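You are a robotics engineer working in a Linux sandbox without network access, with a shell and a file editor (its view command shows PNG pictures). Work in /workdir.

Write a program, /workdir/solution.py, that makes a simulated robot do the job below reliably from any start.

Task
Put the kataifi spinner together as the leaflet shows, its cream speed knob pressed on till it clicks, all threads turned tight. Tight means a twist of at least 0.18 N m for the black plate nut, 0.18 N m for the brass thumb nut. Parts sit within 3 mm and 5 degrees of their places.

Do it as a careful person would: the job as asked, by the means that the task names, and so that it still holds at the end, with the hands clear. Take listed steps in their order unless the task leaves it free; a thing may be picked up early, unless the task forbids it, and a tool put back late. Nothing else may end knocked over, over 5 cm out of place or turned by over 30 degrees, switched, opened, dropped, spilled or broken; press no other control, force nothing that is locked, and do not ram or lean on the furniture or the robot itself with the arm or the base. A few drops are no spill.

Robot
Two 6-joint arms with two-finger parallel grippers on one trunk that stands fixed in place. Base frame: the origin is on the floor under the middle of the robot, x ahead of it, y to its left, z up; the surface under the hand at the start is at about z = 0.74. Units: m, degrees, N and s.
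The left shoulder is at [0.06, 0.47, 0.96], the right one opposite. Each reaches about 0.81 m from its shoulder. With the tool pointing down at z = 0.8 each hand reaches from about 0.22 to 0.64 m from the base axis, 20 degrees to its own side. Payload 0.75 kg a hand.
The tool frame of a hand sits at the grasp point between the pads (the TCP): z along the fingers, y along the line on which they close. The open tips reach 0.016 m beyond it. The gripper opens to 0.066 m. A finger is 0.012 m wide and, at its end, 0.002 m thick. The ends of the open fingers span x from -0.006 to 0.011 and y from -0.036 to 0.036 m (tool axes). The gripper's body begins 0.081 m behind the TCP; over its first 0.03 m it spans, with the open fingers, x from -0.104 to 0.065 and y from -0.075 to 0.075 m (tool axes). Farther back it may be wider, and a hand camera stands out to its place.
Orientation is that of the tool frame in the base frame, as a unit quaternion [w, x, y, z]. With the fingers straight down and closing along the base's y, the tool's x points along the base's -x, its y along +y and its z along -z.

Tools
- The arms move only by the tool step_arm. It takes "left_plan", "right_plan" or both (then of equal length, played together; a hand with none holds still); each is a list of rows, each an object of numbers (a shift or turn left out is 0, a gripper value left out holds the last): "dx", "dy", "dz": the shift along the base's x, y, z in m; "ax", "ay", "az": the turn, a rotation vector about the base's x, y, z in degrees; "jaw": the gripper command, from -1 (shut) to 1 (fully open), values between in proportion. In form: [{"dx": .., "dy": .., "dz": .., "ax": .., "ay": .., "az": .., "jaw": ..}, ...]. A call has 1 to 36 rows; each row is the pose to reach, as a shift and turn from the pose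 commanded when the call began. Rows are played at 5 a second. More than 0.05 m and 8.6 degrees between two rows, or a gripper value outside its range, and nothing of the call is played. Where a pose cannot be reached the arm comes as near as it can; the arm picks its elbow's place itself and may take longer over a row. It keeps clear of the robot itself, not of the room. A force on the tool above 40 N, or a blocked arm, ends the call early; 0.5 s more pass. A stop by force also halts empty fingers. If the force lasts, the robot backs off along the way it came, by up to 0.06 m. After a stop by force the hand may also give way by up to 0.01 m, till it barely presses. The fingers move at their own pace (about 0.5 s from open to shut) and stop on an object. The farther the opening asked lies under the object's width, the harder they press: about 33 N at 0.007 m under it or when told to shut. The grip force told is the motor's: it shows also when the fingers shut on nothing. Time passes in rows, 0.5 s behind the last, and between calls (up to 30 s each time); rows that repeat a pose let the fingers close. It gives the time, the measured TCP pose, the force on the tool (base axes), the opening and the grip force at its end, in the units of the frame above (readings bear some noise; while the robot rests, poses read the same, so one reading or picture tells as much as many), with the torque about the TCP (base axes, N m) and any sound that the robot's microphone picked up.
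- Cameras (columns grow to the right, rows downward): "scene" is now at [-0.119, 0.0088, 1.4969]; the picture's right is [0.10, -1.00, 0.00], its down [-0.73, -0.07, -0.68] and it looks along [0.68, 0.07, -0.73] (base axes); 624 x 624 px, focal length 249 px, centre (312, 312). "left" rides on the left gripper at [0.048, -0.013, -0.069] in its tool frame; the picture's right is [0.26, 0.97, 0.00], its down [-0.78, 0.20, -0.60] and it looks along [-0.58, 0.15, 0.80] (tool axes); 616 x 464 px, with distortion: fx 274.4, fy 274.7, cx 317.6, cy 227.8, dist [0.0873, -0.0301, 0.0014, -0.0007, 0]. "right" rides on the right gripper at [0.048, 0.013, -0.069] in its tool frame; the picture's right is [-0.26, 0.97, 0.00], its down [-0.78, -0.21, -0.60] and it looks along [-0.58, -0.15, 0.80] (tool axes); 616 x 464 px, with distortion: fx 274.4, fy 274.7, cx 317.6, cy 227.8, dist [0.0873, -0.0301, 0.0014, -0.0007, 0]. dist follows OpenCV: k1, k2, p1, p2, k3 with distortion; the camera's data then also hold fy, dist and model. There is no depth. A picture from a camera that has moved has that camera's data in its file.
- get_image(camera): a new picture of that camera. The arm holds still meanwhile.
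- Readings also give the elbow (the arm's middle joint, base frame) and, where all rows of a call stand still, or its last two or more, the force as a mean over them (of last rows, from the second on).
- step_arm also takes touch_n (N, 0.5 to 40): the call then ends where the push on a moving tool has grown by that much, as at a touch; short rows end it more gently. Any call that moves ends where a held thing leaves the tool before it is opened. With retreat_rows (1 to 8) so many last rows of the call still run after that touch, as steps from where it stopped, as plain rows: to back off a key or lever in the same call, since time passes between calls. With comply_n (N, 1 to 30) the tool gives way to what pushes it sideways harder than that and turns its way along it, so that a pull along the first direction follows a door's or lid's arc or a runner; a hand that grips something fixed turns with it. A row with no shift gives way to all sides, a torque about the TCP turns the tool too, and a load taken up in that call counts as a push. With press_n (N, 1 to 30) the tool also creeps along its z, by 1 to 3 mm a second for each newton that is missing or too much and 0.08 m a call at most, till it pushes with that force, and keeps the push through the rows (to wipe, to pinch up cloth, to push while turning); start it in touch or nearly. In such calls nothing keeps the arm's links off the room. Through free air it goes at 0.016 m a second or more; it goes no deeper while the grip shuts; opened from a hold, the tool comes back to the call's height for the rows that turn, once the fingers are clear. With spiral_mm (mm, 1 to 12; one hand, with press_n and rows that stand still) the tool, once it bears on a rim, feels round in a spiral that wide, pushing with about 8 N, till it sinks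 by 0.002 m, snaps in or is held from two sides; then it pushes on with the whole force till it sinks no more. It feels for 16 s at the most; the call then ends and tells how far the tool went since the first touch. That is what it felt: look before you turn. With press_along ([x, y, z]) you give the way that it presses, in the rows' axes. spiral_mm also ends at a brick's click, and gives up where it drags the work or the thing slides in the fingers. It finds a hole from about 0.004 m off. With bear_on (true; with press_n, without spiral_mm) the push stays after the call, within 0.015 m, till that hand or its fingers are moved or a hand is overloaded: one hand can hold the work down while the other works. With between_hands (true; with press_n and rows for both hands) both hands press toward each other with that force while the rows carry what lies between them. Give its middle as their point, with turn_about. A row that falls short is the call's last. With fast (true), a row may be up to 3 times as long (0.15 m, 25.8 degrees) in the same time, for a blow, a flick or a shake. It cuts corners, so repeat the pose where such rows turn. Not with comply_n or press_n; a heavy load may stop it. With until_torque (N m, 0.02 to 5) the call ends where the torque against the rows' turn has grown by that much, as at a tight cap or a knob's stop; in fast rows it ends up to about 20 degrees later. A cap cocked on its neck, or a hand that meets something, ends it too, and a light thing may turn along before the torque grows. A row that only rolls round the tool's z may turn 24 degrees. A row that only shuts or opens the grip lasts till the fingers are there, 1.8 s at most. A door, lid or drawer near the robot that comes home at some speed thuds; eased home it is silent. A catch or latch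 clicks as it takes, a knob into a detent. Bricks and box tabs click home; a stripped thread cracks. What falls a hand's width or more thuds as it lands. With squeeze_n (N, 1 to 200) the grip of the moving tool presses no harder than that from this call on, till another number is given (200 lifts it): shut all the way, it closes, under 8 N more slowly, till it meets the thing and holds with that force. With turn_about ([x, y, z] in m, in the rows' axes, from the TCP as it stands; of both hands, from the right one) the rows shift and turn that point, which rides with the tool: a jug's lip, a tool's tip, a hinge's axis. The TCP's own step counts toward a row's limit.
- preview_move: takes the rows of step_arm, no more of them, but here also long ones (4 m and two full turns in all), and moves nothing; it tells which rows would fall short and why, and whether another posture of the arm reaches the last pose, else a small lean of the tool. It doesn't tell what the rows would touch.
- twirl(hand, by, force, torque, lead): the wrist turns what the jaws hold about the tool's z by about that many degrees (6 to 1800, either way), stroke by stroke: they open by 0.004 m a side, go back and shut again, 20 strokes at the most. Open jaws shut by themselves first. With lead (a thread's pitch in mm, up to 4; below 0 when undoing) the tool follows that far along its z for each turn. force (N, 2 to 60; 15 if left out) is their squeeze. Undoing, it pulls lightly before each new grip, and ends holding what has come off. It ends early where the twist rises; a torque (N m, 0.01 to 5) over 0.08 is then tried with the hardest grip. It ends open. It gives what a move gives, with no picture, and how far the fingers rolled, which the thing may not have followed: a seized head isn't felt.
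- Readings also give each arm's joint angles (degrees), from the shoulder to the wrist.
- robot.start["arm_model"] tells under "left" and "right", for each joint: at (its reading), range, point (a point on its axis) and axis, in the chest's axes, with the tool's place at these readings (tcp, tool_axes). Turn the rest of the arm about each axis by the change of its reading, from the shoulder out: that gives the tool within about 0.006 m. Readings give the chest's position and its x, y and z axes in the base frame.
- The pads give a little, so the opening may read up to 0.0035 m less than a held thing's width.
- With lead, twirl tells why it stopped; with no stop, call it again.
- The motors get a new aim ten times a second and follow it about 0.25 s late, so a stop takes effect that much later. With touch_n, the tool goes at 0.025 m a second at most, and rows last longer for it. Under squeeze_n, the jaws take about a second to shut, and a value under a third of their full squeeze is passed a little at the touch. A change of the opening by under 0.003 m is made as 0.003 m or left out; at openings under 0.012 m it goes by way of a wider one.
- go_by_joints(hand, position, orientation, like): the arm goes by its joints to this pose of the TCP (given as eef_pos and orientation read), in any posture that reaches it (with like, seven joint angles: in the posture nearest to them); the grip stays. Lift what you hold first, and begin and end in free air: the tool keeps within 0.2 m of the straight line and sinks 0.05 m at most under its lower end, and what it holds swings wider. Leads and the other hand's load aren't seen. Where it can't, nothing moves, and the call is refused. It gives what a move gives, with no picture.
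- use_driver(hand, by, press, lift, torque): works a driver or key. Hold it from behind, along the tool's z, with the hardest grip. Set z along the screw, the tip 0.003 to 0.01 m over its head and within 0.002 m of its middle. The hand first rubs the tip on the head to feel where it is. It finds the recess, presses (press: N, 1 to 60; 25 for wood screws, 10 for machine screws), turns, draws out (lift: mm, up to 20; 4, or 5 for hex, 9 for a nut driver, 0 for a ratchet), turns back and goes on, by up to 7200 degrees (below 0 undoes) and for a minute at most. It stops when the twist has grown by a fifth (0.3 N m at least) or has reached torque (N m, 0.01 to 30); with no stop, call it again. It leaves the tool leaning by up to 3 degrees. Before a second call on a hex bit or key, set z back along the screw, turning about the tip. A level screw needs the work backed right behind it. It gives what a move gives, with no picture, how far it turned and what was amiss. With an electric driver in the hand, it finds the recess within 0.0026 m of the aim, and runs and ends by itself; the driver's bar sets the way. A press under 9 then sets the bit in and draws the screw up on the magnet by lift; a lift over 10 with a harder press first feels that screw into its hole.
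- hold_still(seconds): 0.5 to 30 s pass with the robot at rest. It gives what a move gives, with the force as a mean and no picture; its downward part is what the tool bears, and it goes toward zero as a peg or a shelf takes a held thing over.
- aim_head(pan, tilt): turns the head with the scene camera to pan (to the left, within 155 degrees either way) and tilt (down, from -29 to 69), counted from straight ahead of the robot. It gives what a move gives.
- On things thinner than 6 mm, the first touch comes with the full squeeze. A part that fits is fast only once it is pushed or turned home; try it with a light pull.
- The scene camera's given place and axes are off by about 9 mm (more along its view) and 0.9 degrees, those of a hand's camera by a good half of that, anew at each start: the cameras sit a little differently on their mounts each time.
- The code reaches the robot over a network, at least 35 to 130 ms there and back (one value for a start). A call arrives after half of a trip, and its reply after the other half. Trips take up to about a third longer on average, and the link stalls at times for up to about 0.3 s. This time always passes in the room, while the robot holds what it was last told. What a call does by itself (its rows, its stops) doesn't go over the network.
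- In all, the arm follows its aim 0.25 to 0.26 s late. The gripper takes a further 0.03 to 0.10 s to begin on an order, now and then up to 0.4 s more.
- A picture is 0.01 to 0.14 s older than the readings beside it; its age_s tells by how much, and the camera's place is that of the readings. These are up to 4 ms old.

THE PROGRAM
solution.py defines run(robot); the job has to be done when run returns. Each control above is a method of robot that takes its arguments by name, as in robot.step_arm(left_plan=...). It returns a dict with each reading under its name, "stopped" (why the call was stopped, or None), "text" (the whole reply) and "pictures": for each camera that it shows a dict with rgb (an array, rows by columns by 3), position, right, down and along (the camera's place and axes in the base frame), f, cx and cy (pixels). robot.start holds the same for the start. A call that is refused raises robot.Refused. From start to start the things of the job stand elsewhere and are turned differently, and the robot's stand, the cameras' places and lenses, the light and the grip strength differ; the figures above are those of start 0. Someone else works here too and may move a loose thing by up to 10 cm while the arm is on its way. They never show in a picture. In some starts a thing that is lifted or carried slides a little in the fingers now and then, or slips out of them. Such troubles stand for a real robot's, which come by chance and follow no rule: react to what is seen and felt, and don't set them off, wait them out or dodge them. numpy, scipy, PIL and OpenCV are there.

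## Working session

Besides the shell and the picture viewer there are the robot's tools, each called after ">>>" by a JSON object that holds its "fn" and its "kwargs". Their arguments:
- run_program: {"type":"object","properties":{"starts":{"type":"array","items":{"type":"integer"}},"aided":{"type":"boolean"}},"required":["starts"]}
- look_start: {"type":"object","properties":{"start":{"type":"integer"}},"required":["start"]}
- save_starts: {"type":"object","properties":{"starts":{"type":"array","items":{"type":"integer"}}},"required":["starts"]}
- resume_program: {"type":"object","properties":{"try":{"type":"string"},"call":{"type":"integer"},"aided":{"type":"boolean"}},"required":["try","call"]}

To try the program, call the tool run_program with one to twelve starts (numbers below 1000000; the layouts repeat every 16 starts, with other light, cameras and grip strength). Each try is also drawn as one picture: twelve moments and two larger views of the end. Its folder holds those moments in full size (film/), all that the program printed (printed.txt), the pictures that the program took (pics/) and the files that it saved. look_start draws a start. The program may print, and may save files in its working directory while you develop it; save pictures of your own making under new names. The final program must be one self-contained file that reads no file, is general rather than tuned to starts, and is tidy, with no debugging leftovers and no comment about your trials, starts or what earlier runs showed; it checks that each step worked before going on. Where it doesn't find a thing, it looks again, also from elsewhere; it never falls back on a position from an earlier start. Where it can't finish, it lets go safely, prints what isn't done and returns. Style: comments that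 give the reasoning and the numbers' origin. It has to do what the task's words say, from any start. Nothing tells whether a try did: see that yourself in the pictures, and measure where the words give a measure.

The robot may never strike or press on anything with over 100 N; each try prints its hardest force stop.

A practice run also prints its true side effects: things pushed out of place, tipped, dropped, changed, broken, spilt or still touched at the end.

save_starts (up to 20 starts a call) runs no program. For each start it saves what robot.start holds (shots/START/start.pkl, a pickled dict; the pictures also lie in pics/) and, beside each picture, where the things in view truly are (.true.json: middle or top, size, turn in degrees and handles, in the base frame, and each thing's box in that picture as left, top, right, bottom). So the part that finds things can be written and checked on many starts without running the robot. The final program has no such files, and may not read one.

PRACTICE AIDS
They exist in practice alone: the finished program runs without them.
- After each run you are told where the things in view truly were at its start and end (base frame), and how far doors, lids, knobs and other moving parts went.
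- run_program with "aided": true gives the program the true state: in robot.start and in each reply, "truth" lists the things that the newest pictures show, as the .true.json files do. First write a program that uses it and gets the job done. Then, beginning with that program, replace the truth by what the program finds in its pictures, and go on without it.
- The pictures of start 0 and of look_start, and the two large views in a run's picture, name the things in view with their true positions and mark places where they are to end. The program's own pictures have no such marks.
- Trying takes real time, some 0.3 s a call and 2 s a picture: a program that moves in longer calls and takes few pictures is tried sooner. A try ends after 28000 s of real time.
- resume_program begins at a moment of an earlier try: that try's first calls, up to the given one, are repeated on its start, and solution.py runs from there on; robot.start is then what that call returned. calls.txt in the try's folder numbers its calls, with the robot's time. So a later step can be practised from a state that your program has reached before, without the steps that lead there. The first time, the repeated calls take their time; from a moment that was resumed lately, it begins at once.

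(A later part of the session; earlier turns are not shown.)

```bash
cd /workdir; cat src/f_parts.py src/g_room.py
```

```text
# ----------------------------------------------------------------------------
# Finding the parts. Pictures are laid over one another as a plan of the table,
# in which a part's colour and outline suggest places; its edges then confirm them.
# ----------------------------------------------------------------------------

CELL = 2.5 * MM
LYING_NOZZLE = pose([-0.024, 0, 0.0022], turn(82 * Y))  # it rests on its tip and its head's rim
LYING_SLEEVE = pose([-0.031, 0, 0.011], turn(90 * Y))

# For each kind: the colour and the height (mm) of what shows from above, its pose at
# rest, and the turns (degrees) at which that looks different.
RESTS = {
    "rack": [("rack", 38, np.eye(4), range(0, 180, 3))],
    "plate": [("copper", 6, np.eye(4), [0])],
    "bar": [("steel", 10, np.eye(4), range(0, 180, 3))],
    "hopper": [("grey", 18, np.eye(4), range(0, 180, 3))],
    "lid": [("teal", 10, np.eye(4), range(0, 180, 4))],
    "hub": [("black", 12, np.eye(4), [0])],
    "plate nut": [("black", 13, np.eye(4), [0])],
    "knob": [("cream", 18, np.eye(4), [0])],
    "sleeve": [("steel", 62, np.eye(4), [0]), ("steel", 18, LYING_SLEEVE, range(0, 180, 10))],
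    "thumb nut": [("brass", 14, np.eye(4), [0])],
    "nozzle": [("brass", 6, LYING_NOZZLE, range(0, 360, 12))],
}
COUNTS = {"sleeve": 2, "thumb nut": 2, "nozzle": 6}
# The score that a find needs: pale and thin things score low, and much else is as grey as a sleeve.
SURE = {"hopper": 0.22, "nozzle": 0.24, "sleeve": 0.4}


class Part:
    def __init__(self, kind, T):
        self.kind, self.shape, self.pose = kind, SHAPES[kind], T
        self.berth = None  # where it was put
        self.fast = False  # whether it is seen home, and tight if it has to be
        self.home = None  # where it has to go back to

    @property
    def fitted(self):
        return self.berth is not None and self.berth.seat is not None

    @property
    def middle(self):
        return apply(self.pose, self.shape.middle)

    @property
    def top(self):
        return apply(self.pose, self.shape.skin[:, 2].max() * Z)

    @property
    def solids(self):
        return placed(self.shape.solids, self.pose)


def resting_spread(part, shift, rotation):
    """A part's covariance from deviations along and about the room's axes."""
    carry = carry_over(inv(part.pose) @ pose(part.middle))
    return carry @ spread_of(shift, rotation) @ carry.T


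def levelled(T, rest):
    """The pose rest, shifted and turned on its level surface so as to come nearest to T."""
    return pose([*T[:2, 3], rest[2, 3]], turn(yaw_of(T @ inv(rest)) * Z) @ rest[:3, :3])


def sharpness(view, points, camera=None):
    """How well a view, or one like it from this camera, shows the points from above."""
    camera = view.camera if camera is None else camera
    U = apply(inv(camera), points)
    steepness = np.maximum(camera[2, 3] - points[..., 2], 0) / norm(U)
    return steepness**4 / norm(U) ** 2 * view.free(view.pixels(U)) * (norm(U[..., :2]) < 1.5 * U[..., 2])


def plan_view(views, colour, xs, ys, z):
    """How like this colour each cell at height z is, and whether any view shows it."""
    cells = np.stack(np.meshgrid(xs, ys, [z], indexing="ij"), -1)[:, :, 0]
    total, weights = np.zeros((2, len(xs), len(ys)), np.float32)
    for view in views:
        weight, pixels = sharpness(view, cells), view.pixels(apply(inv(view.camera), cells))
        total += weight * view.likeness(colour, view.sample(view.image, pixels))
        weights += weight
    return total / (weights + 1e-6), (weights > 0.2).astype(np.float32)


def colour_at(views, colour, point, half):
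    """How like this colour a level square around point is."""
    xs, ys = (c + np.linspace(-half, half, 7) for c in point[:2])
    return plan_view(views, colour, xs, ys, point[2])[0].mean()


def square_turn(part, view):
    """The turn of a part's square hole: the direction that most of the edges there share."""
    u = np.stack(np.meshgrid(*[np.linspace(-9, 9, 61) * MM] * 2, [0]), -1)[:, :, 0]
    patch = view.sample(view.image, view.pixels(apply(inv(view.camera), u + part.top))).sum(-1)
    slope = np.gradient(patch, axis=1) + 1j * np.gradient(patch, axis=0)
    return np.degrees(np.angle((slope**4 / (np.abs(slope) ** 2 + 1e-6))[norm(u) < 9 * MM].sum())) / 4


def suggestions(kind, views, low, high, floor):
    """Where a part of this kind may rest on a surface at height floor, with a score each."""
    xs, ys = (np.arange(a, b, CELL) for a, b in zip(low, high))
    found = []
    for colour, level, rest, yaws in RESTS[kind]:
        likeness, seen = plan_view(views, colour, xs, ys, floor + level * MM)
        n = int(norm(apply(rest, SHAPES[kind].skin)[:, :2]).max() / CELL) + 5
        below = np.stack(np.meshgrid(*[np.arange(-n, n + 1) * CELL] * 2, [-0.01], indexing="ij"), -1)
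        outline = crosses(50 * Z, below.reshape(-1, 3), placed(SHAPES[kind].solids, rest))
        outline = outline.reshape(2 * n + 1, -1).astype(np.float32)
        best, best_yaw = np.zeros((2, *seen.shape))
        # What is out of sight counts for a third, so that a part can be half hidden.
        likeness = likeness * seen + 0.33 * (1 - seen)
        for yaw in yaws:
            inside = cv2.warpAffine(outline, cv2.getRotationMatrix2D((n, n), yaw, 1), outline.shape)
            around = cv2.dilate(inside, cv2.getStructuringElement(cv2.MORPH_ELLIPSE, (7, 7))) - inside
            score = cv2.filter2D(likeness, -1, inside / inside.sum() - around / around.sum())
            best_yaw, best = np.where(score > best, yaw, best_yaw), np.maximum(score, best)
        cells = np.stack(np.meshgrid(xs, ys, indexing="ij"), -1)
        for _ in range(COUNTS.get(kind, 1) + 8):
            i, j = np.unravel_index(best.argmax(), best.shape)
            if best[i, j] > 0.25:
                found.append((best[i, j], Part(kind, flat(xs[i], ys[j], floor, best_yaw[i, j]) @ rest)))
            along, across = np.moveaxis(np.abs((cells - cells[i, j]) @ turn(best_yaw[i, j] * Z)[:2, :2]), -1, 0)
            best[(along < max(0.8 * n * CELL, 0.02)) & (across < 0.02)] = 0
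    return found


def fit_part(part, views, hiding, shift=4, rotation=5, least=0.1):
    """Fits a resting part to the views that show it best; None if none is worth least."""
    def worth(view):
        points = apply(part.pose, part.shape.edges[::3, :3])
        U = apply(inv(view.camera), points + 0.002 * Z)
        shown = view.free(view.pixels(U)) & (U[:, 2] > 0.02) & ~crosses(view.camera[:3, 3], points, hiding, 2 * MM)
        ray = view.camera[:3, 3] - part.middle
        return shown.mean() ** 2 * ray[2] / norm(ray) ** 2

    ranked = sorted(((worth(view), view) for view in views), key=lambda pair: -pair[0])[:3]
    views = [view for value, view in ranked if value > max(0.35 * ranked[0][0], least)]
    if not views:
        return None
    pixel = norm(views[0].camera[:3, 3] - part.middle) / views[0].K[0, 0]
    reach = np.clip(2 * shift * MM / pixel, 4, 30)
    reaches = np.geomspace(reach, 2, 3 + int(reach / 6)).round()
    spread = resting_spread(part, [shift, shift, 0.8], [0.3, 0.3, rotation])
    return Fit(part.pose, spread, [(part.shape, view, view.camera, hiding) for view in views], reaches)


def overlap(a, b):
    """Whether two parts would have to share their room."""
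    if a.kind == b.kind and norm(a.middle - b.middle) < 7 * MM:
        return True
    return any(((apply(p.pose, np.r_[p.shape.skin, [p.shape.middle]]) @ N.T - d).max(1) < -2 * MM).any()
               for p, q in ((a, b), (b, a)) for N, d in q.solids)


def find_parts(kind, count, views, known, low, high, floor=TABLE):
    """Up to count parts of a kind that the views show, other than the known ones."""
    hiding = [solid for part in known for solid in part.solids]
    scored = []
    for score, part in suggestions(kind, views, low, high, floor):
        if any(overlap(part, other) for other in known):
            continue
        trials = [part]
        if kind == "nozzle":  # its two ends are alike in the coarse plan
            trials.append(Part(kind, pose(part.middle) @ spin(180 * Z) @ pose(-part.middle) @ part.pose))
        fits = [fit for fit in (fit_part(trial, views, hiding, 8 if kind == "hopper" else 4) for trial in trials) if fit]
        if fits:
            fit = max(fits, key=lambda f: f.share)
            part.pose, part.score = fit.pose, (score, fit.share)
            scored.append((score * fit.share, part))
    found = []
    for score, part in sorted(scored, key=lambda pair: -pair[0]):
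        if score > SURE.get(kind, 0.3) and len(found) < count and not any(overlap(part, other) for other in found):
            found.append(part)
    return found

# ----------------------------------------------------------------------------
# Keeping clear of things: the robot does not do that by itself.
# ----------------------------------------------------------------------------

DOWN = np.diag([-1.0, 1.0, -1.0])  # the tool pointing down, its camera toward the robot


def lean_tool(azimuth, lean):
    """The tool leaning toward azimuth, the pads' line level, the camera on the low side."""
    return turn((azimuth + 180) * Z) @ turn(-lean * Y) @ DOWN


@functools.lru_cache(64)
def gripper_skin(hand, opening):
    """Points on the fingers and on the rest of the hand, in the tool's frame."""
    fingers = []
    for side in (-1, 1):
        blade, knuckle = finger_corners(opening, side)
        a, b = np.meshgrid(np.linspace(0, 1, 4), np.linspace(0, 1, 12) ** 1.3)
        for k in (0, 1):
            tip = blade[k] + a.reshape(-1, 1) * (blade[k + 2] - blade[k])
            root = blade[k + 4] + a.reshape(-1, 1) * (blade[k + 6] - blade[k + 4])
            fingers.append(tip + b.reshape(-1, 1) * (root - tip))
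        fingers.append(knuckle)
    # The rail, the camera, the bracket opposite it and the motor, measured in the other hand's pictures.
    camera = drawn_mount(hand)[:3, 3] / MM
    body = Shape().block([-20, -76, -96], [20, 76, -74]).block(camera + [-22, -13, -21], camera + [17, 13, 1])
    body.block([-112, -22, -135], [-35, 22, -92]).drum(42, -235, -85)
    return np.concatenate(fingers), body.skin


def robot_shape():
    """The robot's deck and the arms' feet, with 10 mm to spare, as the robot wants."""
    s = Shape()
    s.skin = np.array([[x, y, z] for x in (-0.3, 0.186) for y in (-0.8, 0.8) for z in (0.6, 0.845)])
    s.solids.append(hull(s.skin))
    for hand in SIDE:
        s.drum(105, 830, 1020, shoulder(hand)[:2] / MM)
    return s


def leaflet_shape(half):
    """The room that the leaning leaflet takes behind its foot, half mm to each side."""
    s = Shape()
    s.skin = np.array([[x, y, z] for x, z in ((0, 0), (105, 310), (260, 310), (260, 0)) for y in (-half, half)]) * MM
    s.solids.append(hull(s.skin))
    return s


LEAFLET_HALF = 205
ROBOT, LEAFLET = robot_shape(), leaflet_shape(LEAFLET_HALF + 15)


class Obstacles:
    """The table and some convex solids, each with the box that bounds it."""

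    def __init__(self, things):
        self.groups = []
        for shape, T in things:
            skin = apply(T, shape.skin)
            self.groups.append((skin.min(0), skin.max(0), placed(shape.solids, T)))

    @property
    def solids(self):
        return [solid for _, _, solids in self.groups for solid in solids]

    def gaps(self, poses, points, enough=0.03):
        """For each pose, how far the points that it carries stay from the table and from each thing."""
        poses = np.reshape(poses, (-1, 4, 4))
        P = (points @ poses[:, :3, :3].transpose(0, 2, 1) + poses[:, None, :3, 3]).reshape(-1, 3)
        gaps = np.full((len(poses), 1 + len(self.groups)), float(enough))
        gaps[:, 0] = np.minimum(P[:, 2].reshape(len(poses), -1).min(1) - TABLE, enough)
        least, most = P.min(0) - enough, P.max(0) + enough
        for k, (low, high, solids) in enumerate(self.groups, 1):
            if (low < most).all() and (high > least).all():
                near = np.flatnonzero(((P > low - enough) & (P < high + enough)).all(1))
                for N, d in solids if len(near) else ():
                    np.minimum.at(gaps[:, k], near // len(points), (P[near] @ N.T - d).max(1))
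        return gaps

    def clearance(self, poses, points, enough=0.03, table=True):
        return self.gaps(poses, points, enough)[:, 0 if table else 1:].min(1)


def within_limits(q, margin=0):
    return ((q > JOINT_LOW + margin) & (q < JOINT_HIGH - margin)).all(-1)


EFFORT = np.array([1.5, 1.5, 1, 0.6, 0.7, 0.6])  # weighs the joints by how long their moves take


def plan_route(arm, goal, obstacles, points, rng):
    """The shortest clear way to goal through postures above its ends, drawn in or not."""
    start = arm.joints
    ends = np.array([arm.forward(start), arm.forward(goal)])
    at_ends = obstacles.gaps(ends, points)

    def spare(postures):
        # Rows cut corners by a centimetre, so 2 cm are kept, but near the ends only what these have.
        poses = np.array([arm.forward(q) for q in postures])
        from_ends = norm(poses[:, None, :3, 3] - ends[:, :3, 3])[..., None]
        return (obstacles.gaps(poses, points) - np.minimum((at_ends - 0.002 + 0.25 * from_ends).min(1), 0.02)).min(1)

    @functools.cache
    def leg_spare(i, j):
        n = int(max(np.abs(nodes[i] - nodes[j]) / [1.5, 1.5, 2.5, 5, 5, 7])) + 2
        return spare(np.linspace(nodes[i], nodes[j], n)).min()

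    nodes = [q + [0, -rise - 12 * tuck, 16 * tuck, 0, 0, 0]
             for q in (start, goal) for rise in (5, 10, 18, 28, 42) for tuck in (0, 1)]
    nodes += [arm.inverse(pose([-back, aside, up]) @ T) for T in ends for up in (0.03, 0.08, 0.16)
              for back, aside in ((0, 0), (0.05, 0), (0.11, 0), (0.03, 0.04), (0.03, -0.04))]
    between = start + rng.random((30, 6)) * (goal - start) + rng.normal([0, -25, 10, 0, 0, 0], 14, (30, 6))
    nodes = np.r_[nodes, between]
    nodes = nodes[((nodes > JOINT_LOW - [0, 15, 10, 5, 8, 5]) & (nodes < JOINT_HIGH + 3)).all(1)]
    nodes = np.r_[[start, goal], nodes[spare(nodes) > 0]]
    for slack in (0, 0.008):
        lengths = norm((nodes[:, None] - nodes) * EFFORT) + 5
        for _ in range(250):
            before, way = dijkstra(lengths, indices=1, return_predecessors=True)[1], [0]
            while way[-1] not in (1, -9999):
                way.append(before[way[-1]])
            if way[-1] != 1:
                break
            blocked = next((leg for leg in zip(way, way[1:]) if leg_spare(*sorted(leg)) < -slack), None)
            if blocked is None:
                return nodes[way[1:]]
            lengths[blocked], lengths[blocked[::-1]] = np.inf, np.inf
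    raise Trouble("found no clear way")


def vantages(eye, target, distances, tilts):
    """Reachable joints from which target shows in the half of the picture that the fingers leave free."""
    toward = shoulder(eye.arm.hand) - target
    azimuth = np.degrees(np.arctan2(toward[1], toward[0]))
    cameras = np.array([pose(target) @ spin((azimuth + a) * Z) @ spin(tilt * Y) @ pose(distance * Z)
                        for distance in distances for tilt in tilts
                        for a in (range(-150, 181, 30) if tilt else [0])])
    rolls = np.array([spin(roll * Z) @ spin(180 * X) @ spin(-17 * X) for roll in range(0, 360, 20)])
    tools = (cameras[:, None] @ rolls).reshape(-1, 4, 4) @ inv(eye.mount)
    q = eye.arm.inverse(tools)
    good = within_limits(q, 4)
    return q[good], tools[good]


# ----------------------------------------------------------------------------
# Choosing a grip. The middle of the table is beyond a hand that points straight
# down, so the hand leans, and must be able to lean alike at both ends of a move.
# ----------------------------------------------------------------------------

# For each kind, in mm: its width between the pads, and the height at which their middle
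# takes it, so that the tips stay 2 mm or more above whatever it stands on. Then the turn
# (degrees) after which it is the same again; for round parts, the step in which turns are tried.
HOLDS = {
    "hub": (44, 10.5, 90),
    "plate": (32.6, 16.5, 90),
    "plate nut": (29.6, 11, 10),
    "sleeve": (22, 46, 10),
    "bar": (40, 10.5, 180),
    "nozzle": (14, 41, 10),
    "shank": (7.5, 18, 10),  # of a nozzle whose head cannot be got at
    "hopper": (52, 45, 180),
    "thumb nut": (26.6, 13.5, 10),
    "lid": (14, 20.5, 180),
    "knob": (31.4, 12.5, 10),
    "rack": (48, 28, 360),
}
LEANS = range(-65, 71, 5)
LOADS = {"plate": 1.2, "bar": 0.65, "rack": 0.5}  # kg, as judged by the arm's sag; the rest is light


@functools.lru_cache
def grips(kind):
    """The tool's possible poses in a part's frame, and what each costs."""
    _, height, period = HOLDS[kind]
    leans, best, depth = LEANS, 10, 7
    if kind in ("nozzle", "shank"):  # taken lying and put upright, so that the lean is shared between both ends
        leans, best, depth = [k * lean for k in (-1, 1) for lean in range(40, 131, 5)], 60, 3.7
    if kind == "sleeve":  # which lies, if it has fallen
        leans = range(-130, 131, 5)
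    # The pads' middle lies 2.8 mm beside the TCP, and their tips 16 mm beyond it.
    pads = pose(np.array([-2.8, 0, depth - 16]) * MM)
    azimuths = {90: range(0, 90, 10), 360: (0, 180)}.get(period, [0])
    poses = [pose(height * MM * Z, lean_tool(azimuth, lean)) @ pads for lean in leans for azimuth in azimuths]
    costs = [((abs(lean) - best) / 30) ** 2 + (lean < 0) for lean in leans for _ in azimuths]
    return np.array(poses), np.array(costs)


def strain(q, load=0, slack=0):
    """What a posture costs: near a straight elbow or wrist, small moves come out coarse."""
    cost = 3 * ramp(q[..., 2], 55, 30) ** 2 + 2 * ramp(q[..., 4], 35, 15) ** 2
    cost += 2 * ramp(np.minimum(q - JOINT_LOW, JOINT_HIGH - q)[..., [0, 1, 3, 5]].min(-1), 25, 0) ** 2
    cost += 8 * np.maximum(shoulder_torque(q, load) / 2 - 9, 0) ** 2  # it stalls at 20 N m
    return np.where(within_limits(q, -slack), cost, np.inf)


class Berth:
    """A place of a part, with its poses that are all alike there. The part comes straight
    down from rise above it, at entry it meets the peg or the hole that guides it, and it
    stands proud of its place until it is turned or pressed home."""

    def __init__(self, kind, T, entry, rise=0, seat=None, proud=0):
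        self.kind, self.pose, self.entry, self.seat, self.proud = kind, T, entry, seat, proud
        self.rise = rise or entry + 0.016 + (0 if entry else 0.014)
        turns = np.arange(0, 360, HOLDS[kind][2])
        self.costs = np.zeros(len(turns))
        if abs(T[2, 2]) < 0.7:  # beside a wall, a lying part can be taken from a little to one side
            turns = np.add.outer([0, 180], [0, -9, 9, -18, 18]).ravel()
            self.costs = np.tile([0, 0.5, 0.5, 1.5, 1.5], 2)
        self.poses = np.array([T @ spin(a * Z) for a in turns])
        # An upright nozzle is let go of, and taken, with its head a little above its seat.
        least = 4 * MM if kind == "nozzle" and entry else 0
        self.moves = np.array([pose(h * Z) for h in np.linspace(least, self.rise, 2 + int(self.rise / 0.02))])


class Reach:
    """What it costs a hand to be at some berths with each grip. Reach is reckoned at
    once; clearance, which takes longer, only for those that look best."""

    def __init__(self, hand, berths, poses, obstacles, plays, slack=0):
        # With slack, the joints may go that many degrees farther, and a part be let go a little sooner.
        self.hand, self.obstacles, self.plays, self.early = hand, obstacles, plays, slack * MM / 2
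        self.berths = [berth for berth in berths for _ in berth.poses]
        self.places = np.concatenate([berth.poses for berth in berths])
        self.tools = self.places[:, None] @ poses
        self.cost = np.concatenate([
            strain(hand.arm.inverse(berth.moves[:, None, None] @ berth.poses[:, None] @ poses),
                   LOADS.get(berth.kind, 0), slack).max(0) + berth.costs[:, None] for berth in berths])
        self.cost[self.tools[..., 2, 2] > 0.01] = np.inf
        self.opening = np.zeros(self.cost.shape)

    def check(self, i, k):
        """Adds the cost of tight room, and finds how far the jaws can open there."""
        berth, best = self.berths[i], (np.inf, FULL_OPENING)
        tools = raised(berth.moves @ self.tools[i, k], self.early)
        for extra, play in enumerate(self.plays):
            opening = min((HOLDS[berth.kind][0] + play) * MM, FULL_OPENING)
            fingers, body = gripper_skin(self.hand.name, opening)
            room = self.obstacles.clearance(tools, body, 0.015).min()
            if room < 4 * MM:
                break
            gap = self.obstacles.clearance(tools, fingers, 0.005, table=False).min()
            # A fingertip may come to rest on the table, for the arm gives way.
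            if gap > 1 * MM and apply(tools[0], fingers)[:, 2].min() > TABLE - 1 * MM:
                best = min(best, (3 * ramp(room, 0.015, 0.004) ** 2 + 2 * ramp(gap, 0.005, 0.001) + extra, opening))
        self.cost[i, k] += best[0]
        self.opening[i, k] = best[1]


def cheapest(reaches, costs, limit=np.inf):
    """The least total cost of one grip at all the reaches, the grip, and the place at each."""
    while True:
        total = costs + sum(reach.cost.min(0) for reach in reaches)
        k = total.argmin()
        if not total[k] < limit:
            return np.inf, None, None
        places = [reach.cost[:, k].argmin() for reach in reaches]
        unchecked = [(reach, i) for reach, i in zip(reaches, places) if not reach.opening[i, k]]
        if not unchecked:
            return total[k], k, places
        unchecked[0][0].check(unchecked[0][1], k)
```

```bash
cd /workdir; cat src/h_job.py
```

```text
# ----------------------------------------------------------------------------
# The hands at the bench: getting about, and keeping track of what lies where.
# ----------------------------------------------------------------------------

PARKED = np.array([15, -25, 115, 0, 85, 0])  # the left arm's joints; the right one's mirror them
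MIRROR = np.array([-1, 1, 1, -1, 1, -1])
DECKS = {"base": BASE_TOP, "plate": 6, "rack": RACK_TOP, "bar": 10}  # level tops, in mm
# A nozzle can also hang on the rack's edge, with its shank against the side.
RACK_RIM = [(x, y) for x in range(-114, 115, 3) for y in (-28.5, 28.5)] + [(x, y) for x in (-120, 120) for y in range(-24, 25, 3)]
SHARP = 4  # the sharpness at which a nozzle is found surely: as from 0.5 m straight above


class Hand:
    def __init__(self, link, name):
        self.name, self.arm = name, Arm(link, name)
        self.eye = Eye(self.arm)
        self.parked = PARKED * (MIRROR if name == "right" else 1)
        self.held = self.in_hand = self.source = None  # a part, its pose in the tool, its last berth
        self.width = 0  # of what is held, in mm

    def hold(self, part):
        self.held, self.arm.load = part, LOADS.get(part.kind, 0) if part else 0

    def skin(self):
        points = np.concatenate(gripper_skin(self.name, round(self.arm.opening, 3)))
        return np.r_[points, apply(self.in_hand, self.held.shape.skin)] if self.held else points


class Bench:
    def __init__(self, robot):
        self.link = Link(robot)
        self.hands = [Hand(self.link, name) for name in SIDE]
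        self.rng = np.random.default_rng(0)
        self.base = None
        self.parts = []  # all that is known and not in a hand, the base and the rack too
        self.lost = []  # where parts were last known that have gone from there
        self.surveyed = False

    def obstacles(self, without=None):
        things = [(ROBOT, np.eye(4))]
        if self.surveyed:
            things.append((LEAFLET, self.leaflet))
        else:  # the leaflet stands somewhere close behind the base, and anything may lie anywhere
            place = pose(self.base.pose[:3, 3])
            things.append((leaflet_shape(300), pose(0.135 * X) @ place))
            things.append((Shape().block([-300, -800, 0], [300, 800, 160]), place))
        return Obstacles(things + [(part.shape, part.pose) for part in self.parts if part is not without])

    def hiding(self, part):
        return [solid for other in self.parts if other is not part for solid in other.solids]

    def loose(self, kind):
        return [part for part in self.parts if part.kind == kind and not part.fitted]

    def travel(self, hand, goal):
        """Takes a hand through free air to these joints, the other hand out of its way."""
        for other in self.hands:
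            if other is not hand and np.abs(other.arm.joints - other.parked)[:3].max() > 5:
                self.go(other, other.parked)
        self.go(hand, goal)

    def go(self, hand, goal):
        route = plan_route(hand.arm, goal, self.obstacles(), hand.skin(), self.rng)
        stopped = hand.arm.follow(route, 0.6 if hand.held else 1) or hand.arm.step(goal, learn=False)["stopped"]
        if stopped:
            raise Trouble(stopped)

    def look_from(self, hand, q, tools, costs):
        """A picture from the cheapest of these vantages that is clear; None if none is."""
        obstacles, points = self.obstacles(), hand.skin()
        for k in np.argsort(costs)[:200]:
            if obstacles.clearance(tools[k], points)[0] > 0.02:
                self.travel(hand, q[k])
                return hand.eye.look()
        return None

    def calibrate(self):
        """Finds the base, and by it the cameras' and the arms' errors; returns the views."""
        pictures = self.link.robot.start["pictures"]
        scene = View(pictures["scene"])
        # The base stands crosswise, somewhere between the two arms.
        guess = inv(scene.camera) @ flat(0.5, 0, TABLE, -90)
        seen = scene.camera @ cover_teal(scene, guess, spread_of([100, 50, 1], [0.1, 0.1, 8]), self.rng)
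        self.base = Part("base", flat(*seen[:2, 3], TABLE, yaw_of(seen)))
        self.parts = [self.base]
        first = [hand.eye.look(pictures[hand.name]) for hand in self.hands]
        for hand, view in zip(self.hands, first):
            hand.arm.set_opening(0.04)
            if not hand.eye.find_mount([view, hand.eye.look()]):
                raise Trouble(f"the {hand.name} camera does not show its fingers")
            hand.arm.set_opening(FULL_OPENING)
        self.calibration = Calibration([hand.eye for hand in self.hands])
        self.calibration.add_thing(self.base)
        views = []
        for hand in self.hands:
            taken, found = [], 0
            while found < 6 and len(taken) < 10:
                q, tools = vantages(hand.eye, self.base.pose[:3, 3] + 0.05 * Z, (0.26, 0.33), (0, 15, 30, 45))
                costs = 0.35 * norm((q - (hand.arm.joints if taken else hand.parked)) * EFFORT)
                if taken:  # postures unlike the earlier ones tell the joints' errors apart
                    costs -= np.min([norm((q - t) * [2, 1.5, 1, 0.6, 1, 0.5]) for t in taken], 0)
                views.append(self.look_from(hand, q, tools, costs))
                taken.append(hand.arm.joints)
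                found += self.calibration.add_base_view(views[-1], self.rng)
            if found < 3:
                raise Trouble("the base is not to be found")
            hand.eye.wood = wood_in(views[-len(taken):])
        self.calibration.refine(views, (8, 4), [BASE_BOX])
        self.calibration.refine(views, (3, 2))
        return views

    def scan(self, views, low, high, sharp=SHARP):
        """Adds pictures to views until they show this part of the table sharply."""
        cells = np.stack(np.meshgrid(*(np.arange(a, b, 0.02) for a, b in zip(low, high)), [TABLE + 0.01]), -1)
        cells, solids = cells.reshape(-1, 3), self.hiding(None)
        cells = cells[~crosses(cells.mean(0) + 50 * Z, cells + 0.02 * Z, solids)]

        def missed(view, cells):
            return cells[(sharpness(view, cells) < sharp) | crosses(view.camera[:3, 3], cells, solids)]

        for view in views:
            cells = missed(view, cells)
        for hand in sorted(self.hands, key=lambda h: norm(h.arm.tool[:2, 3] - (low + high) / 2)):
            hand.arm.set_opening(FULL_OPENING)
            pattern = hand.eye.look()
            for _ in range(3 + sharp):
                near = cells[SIDE[hand.name] * cells[:, 1] > -0.06]
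                if len(near) < 4:
                    break
                height = min(0.32, 0.7 / np.sqrt(sharp))
                targets = near[self.rng.permutation(len(near))[:8]]
                q, tools = map(np.concatenate, zip(*(vantages(hand.eye, t, [height], (0, 20)) for t in targets)))
                gains = np.array([(sharpness(pattern, near, tool @ hand.eye.mount) > 1.1 * sharp).sum() for tool in tools])
                if gains.max(initial=0) < 4:
                    break
                view = self.look_from(hand, q, tools, 0.001 * norm((q - hand.arm.joints) * EFFORT) - gains / gains.max())
                if view is None:
                    break
                views.append(view)
                cells = missed(view, cells)

    def table(self):
        """The corners of the table's part that the arms reach."""
        middle = self.base.pose[:2, 3]
        return middle - [0.28, 0.58], middle + [0.2, 0.58]

    def missing(self, kind):
        return COUNTS.get(kind, 1) - sum(part.kind == kind for part in self.parts)

    def find(self, views, low, high):
        """Adds to the known parts those that are missing and show in these views."""
        for kind in RESTS:
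            if kind == "thumb nut":  # before a nozzle's head is mistaken for one
                self.find_racked(views, [(x, 0) for x in RACK_HOLES])
            if self.missing(kind) > 0:
                self.parts += find_parts(kind, self.missing(kind), views, self.parts, low - 0.06, high + 0.06)
        if self.missing("nozzle") > 0:
            self.find_racked(views, RACK_RIM)

    def find_fallen(self, views):
        """Adds the missing parts that have come to rest on top of others."""
        for under in [part for part in self.parts if part.kind in DECKS]:
            floor, skin = under.pose[2, 3] + DECKS[under.kind] * MM, apply(under.pose, under.shape.skin)
            for kind in RESTS:
                if self.missing(kind) > 0:
                    found = find_parts(kind, self.missing(kind), views, self.parts,
                                       skin.min(0)[:2] - 0.03, skin.max(0)[:2] + 0.03, floor)
                    self.parts += [part for part in found if crosses(part.middle, [part.middle - Z], under.solids)[0]]

    def lose(self, part):
        dbg("   LOST", part.kind, part.middle)
        self.parts.remove(part)
        self.lost.append(part.middle[:2])

    def recheck(self, views):
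        """Follows the loose parts that these views show well, and gives up those that are gone."""
        for part in [part for part in self.parts[1:] if not part.fitted]:
            # A worth of 2.5 is that of a full view from 0.4 m above.
            fit = fit_part(part, views, self.hiding(part), 4, 4, least=2.5)
            if fit and fit.total >= 20 and fit.share < 0.25:
                dbg("   recheck", [v.index for v in views], part.kind, fit.share, fit.total)
                self.lose(part)
            elif fit and fit.share > 0.5:
                part.pose = levelled(fit.pose, part.pose)

    def search(self, everywhere=False):
        """Looks for what is missing: around where it was, and if need be all over, at last from nearer."""
        low, high = self.table()
        areas = [(np.clip(p - 0.14, low, high - 0.1), np.clip(p + 0.14, low + 0.1, high), 2 * SHARP) for p in self.lost]
        for low, high, sharp in areas + [(low, high, SHARP)] + [(low, high, 2 * SHARP)] * everywhere:
            if any(self.missing(kind) > 0 for kind in RESTS):
                dbg("search", [kind for kind in RESTS if self.missing(kind) > 0], low, high, sharp)
                views = []
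                self.scan(views, low, high, sharp)
                if views:
                    self.recheck(views)
                    self.find(views, low, high)
                    self.find_fallen(views)
        self.lost = []

    def follow_base(self, view, hiding=()):
        """Takes note if the base has been shifted; returns its pose as this view has it."""
        base = self.base
        sighting = [(base.shape, view, view.camera, self.hiding(base) + list(hiding))]
        fit = Fit(base.pose, resting_spread(base, [1.5, 1.5, 0.6], [0.1, 0.1, 0.5]), sighting, (8, 5, 3, 2))
        dbg("   base", view.index, round(fit.share, 2), fit.total, mmdeg(change(inv(base.pose) @ fit.pose)))
        if fit.total < 30:
            return base.pose
        if fit.share < 0.35:
            shifts = np.stack(np.meshgrid(*[np.arange(-0.1, 0.11, 0.02)] * 2, [0]), -1).reshape(-1, 3)
            spread = resting_spread(base, [12, 12, 0.6], [0.1, 0.1, 8])
            fit = max((Fit(pose(shift) @ base.pose, spread, sighting, (20, 12, 6, 3, 2)) for shift in shifts),
                      key=lambda fit: fit.count)
            if fit.share < 0.5 or fit.count < 30:
                return base.pose
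        shift = levelled(fit.pose, base.pose) @ inv(base.pose)
        posts = apply(base.pose, np.outer(POSTS, X) * MM)
        if norm(apply(shift, posts) - posts).max() > 0.8 * MM:  # twice the scatter between views
            dbg("   BASE MOVED")
            for part in [base] + [part for part in self.parts if part.fitted]:
                part.pose = shift @ part.pose
        return fit.pose

    def find_racked(self, views, places):
        """Adds the nozzles that hang by their heads at these places on the rack."""
        for rack in self.loose("rack"):
            parts = [Part("nozzle", rack.pose @ pose(np.array([x, y, RACK_TOP - NOZZLE_NECK]) * MM)) for x, y in places]
            brass = np.array([colour_at(views, "brass", part.top - 3 * MM * Z, 6 * MM) for part in parts])
            for part in [parts[k] for k in np.argsort(-brass) if brass[k] > 0.4]:
                if self.missing("nozzle") > 0 and not any(overlap(part, other) for other in self.loose("nozzle")):
                    fit = fit_part(part, views, self.hiding(part), 2)
                    dbg("   racked", part.middle, fit and (round(fit.share, 2), fit.total, mmdeg(change(inv(part.pose) @ fit.pose))))
                    if fit and fit.share > 0.4:
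                        part.pose = levelled(fit.pose, part.pose)
                        self.parts.append(part)

    def survey(self):
        views = self.calibrate()
        self.scan(views, *self.table())
        self.find(views, *self.table())
        # The larger parts pin the calibration down at the sides of the table, too.
        for part in self.parts:
            if part.kind in ("rack", "plate", "bar", "hopper", "lid", "hub", "sleeve"):
                part.pose = flat(*part.pose[:2, 3], TABLE, yaw_of(part.pose))
                self.calibration.add_thing(part)
        self.calibration.refine(views, (6, 4, 3, 2, 2))
        # The base is the same both ways round but for the knob's shaft, in its steel washer.
        teal = [colour_at(views, "teal", apply(self.base.pose, np.array([k * SHAFT[0], k * SHAFT[1], 53]) * MM), 6 * MM)
                for k in (1, -1)]
        if teal[0] > teal[1]:
            self.base.pose = self.base.pose @ spin(180 * Z)
        self.find_leaflet(views)
        self.note_clutter(views)
        self.surveyed = True

    def find_leaflet(self, views):
        """The leaflet's foot: the stretch of its width, behind the base, at which the wood ends."""
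        x, y = self.base.pose[:2, 3]
        xs, ys = x + np.arange(0.11, 0.27, 0.005), y + np.arange(-0.37, 0.37, 0.005)
        wood = plan_view(views, "wood", xs, ys, TABLE)[0]
        cells = np.stack(np.meshgrid(xs, ys, [TABLE], indexing="ij"), -1)[:, :, 0]

        def contrast(T):
            behind, aside, _ = np.moveaxis(apply(inv(T), cells), -1, 0)
            outside = np.maximum(-behind, np.abs(aside) - LEAFLET_HALF * MM)
            return wood[(outside > 0) & (outside < 0.015) & (behind < 0.04)].mean() - wood[(outside < 0) & (behind < 0.04)].mean()

        feet = [flat(x + a, y + b, TABLE, yaw) for a in np.arange(0.13, 0.22, 0.008)
                for b in np.arange(-0.12, 0.121, 0.01) for yaw in range(-9, 10, 3)]
        self.leaflet = pose(-0.01 * X) @ max(feet, key=contrast)  # with 10 mm to spare

    def note_clutter(self, views):
        """Maps how far each cell of the table is from its edges and from things that are not the job's."""
        low, high = self.table()
        xs, ys = (np.arange(a, b, 0.01) for a, b in zip(low - 0.06, high + 0.08))
        wood, seen = plan_view(views, "wood", xs, ys, TABLE)
        self.cells = np.stack(np.meshgrid(xs, ys, [TABLE], indexing="ij"), -1)[:, :, 0]
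        bare = (wood * seen > 0.5) & (self.cells[..., 0] > low[0])
        for part in self.parts:  # seen aslant, a part hides the table out to half its height
            skin = apply(part.pose, part.shape.skin)
            N, d = hull(skin[:, :2])
            bare |= (self.cells[..., :2] @ N.T - d).max(-1) < 0.015 + 0.5 * np.ptp(skin[:, 2])
        bare[[0, 1, -1]], bare[:, [0, -1]] = False, False
        self.room = 0.01 * cv2.distanceTransform(bare.astype(np.uint8), cv2.DIST_L2, 3)

    def clear_spots(self, part, yaws, margin):
        """Poses on the bare table at which a part keeps margin from all the others."""
        rest = RESTS[part.kind][0][2]
        cells = self.cells[::2, ::2].reshape(-1, 3)
        poses = np.array([flat(*cell, yaw) @ rest for cell in cells for yaw in yaws])
        skin = part.shape.skin[apply(rest, part.shape.skin)[:, 2] < 0.007]
        index = ((skin @ poses[:, :3, :3].transpose(0, 2, 1) + poses[:, None, :3, 3] - self.cells[0, 0]) / 0.01).round()
        i, j = (np.clip(index[..., k], 0, n - 1).astype(int) for k, n in enumerate(self.room.shape))
        poses = poses[self.room[i, j].min(1) > min(margin + 0.005, 0.025)]
        if not len(poses):
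            return poses
        others = self.obstacles(without=part)
        others.groups += Obstacles([(other.shape, other.home) for other in self.parts if other.home is not None]).groups
        return poses[others.clearance(raised(poses, 5 * MM), skin, margin, table=False) >= margin]
```

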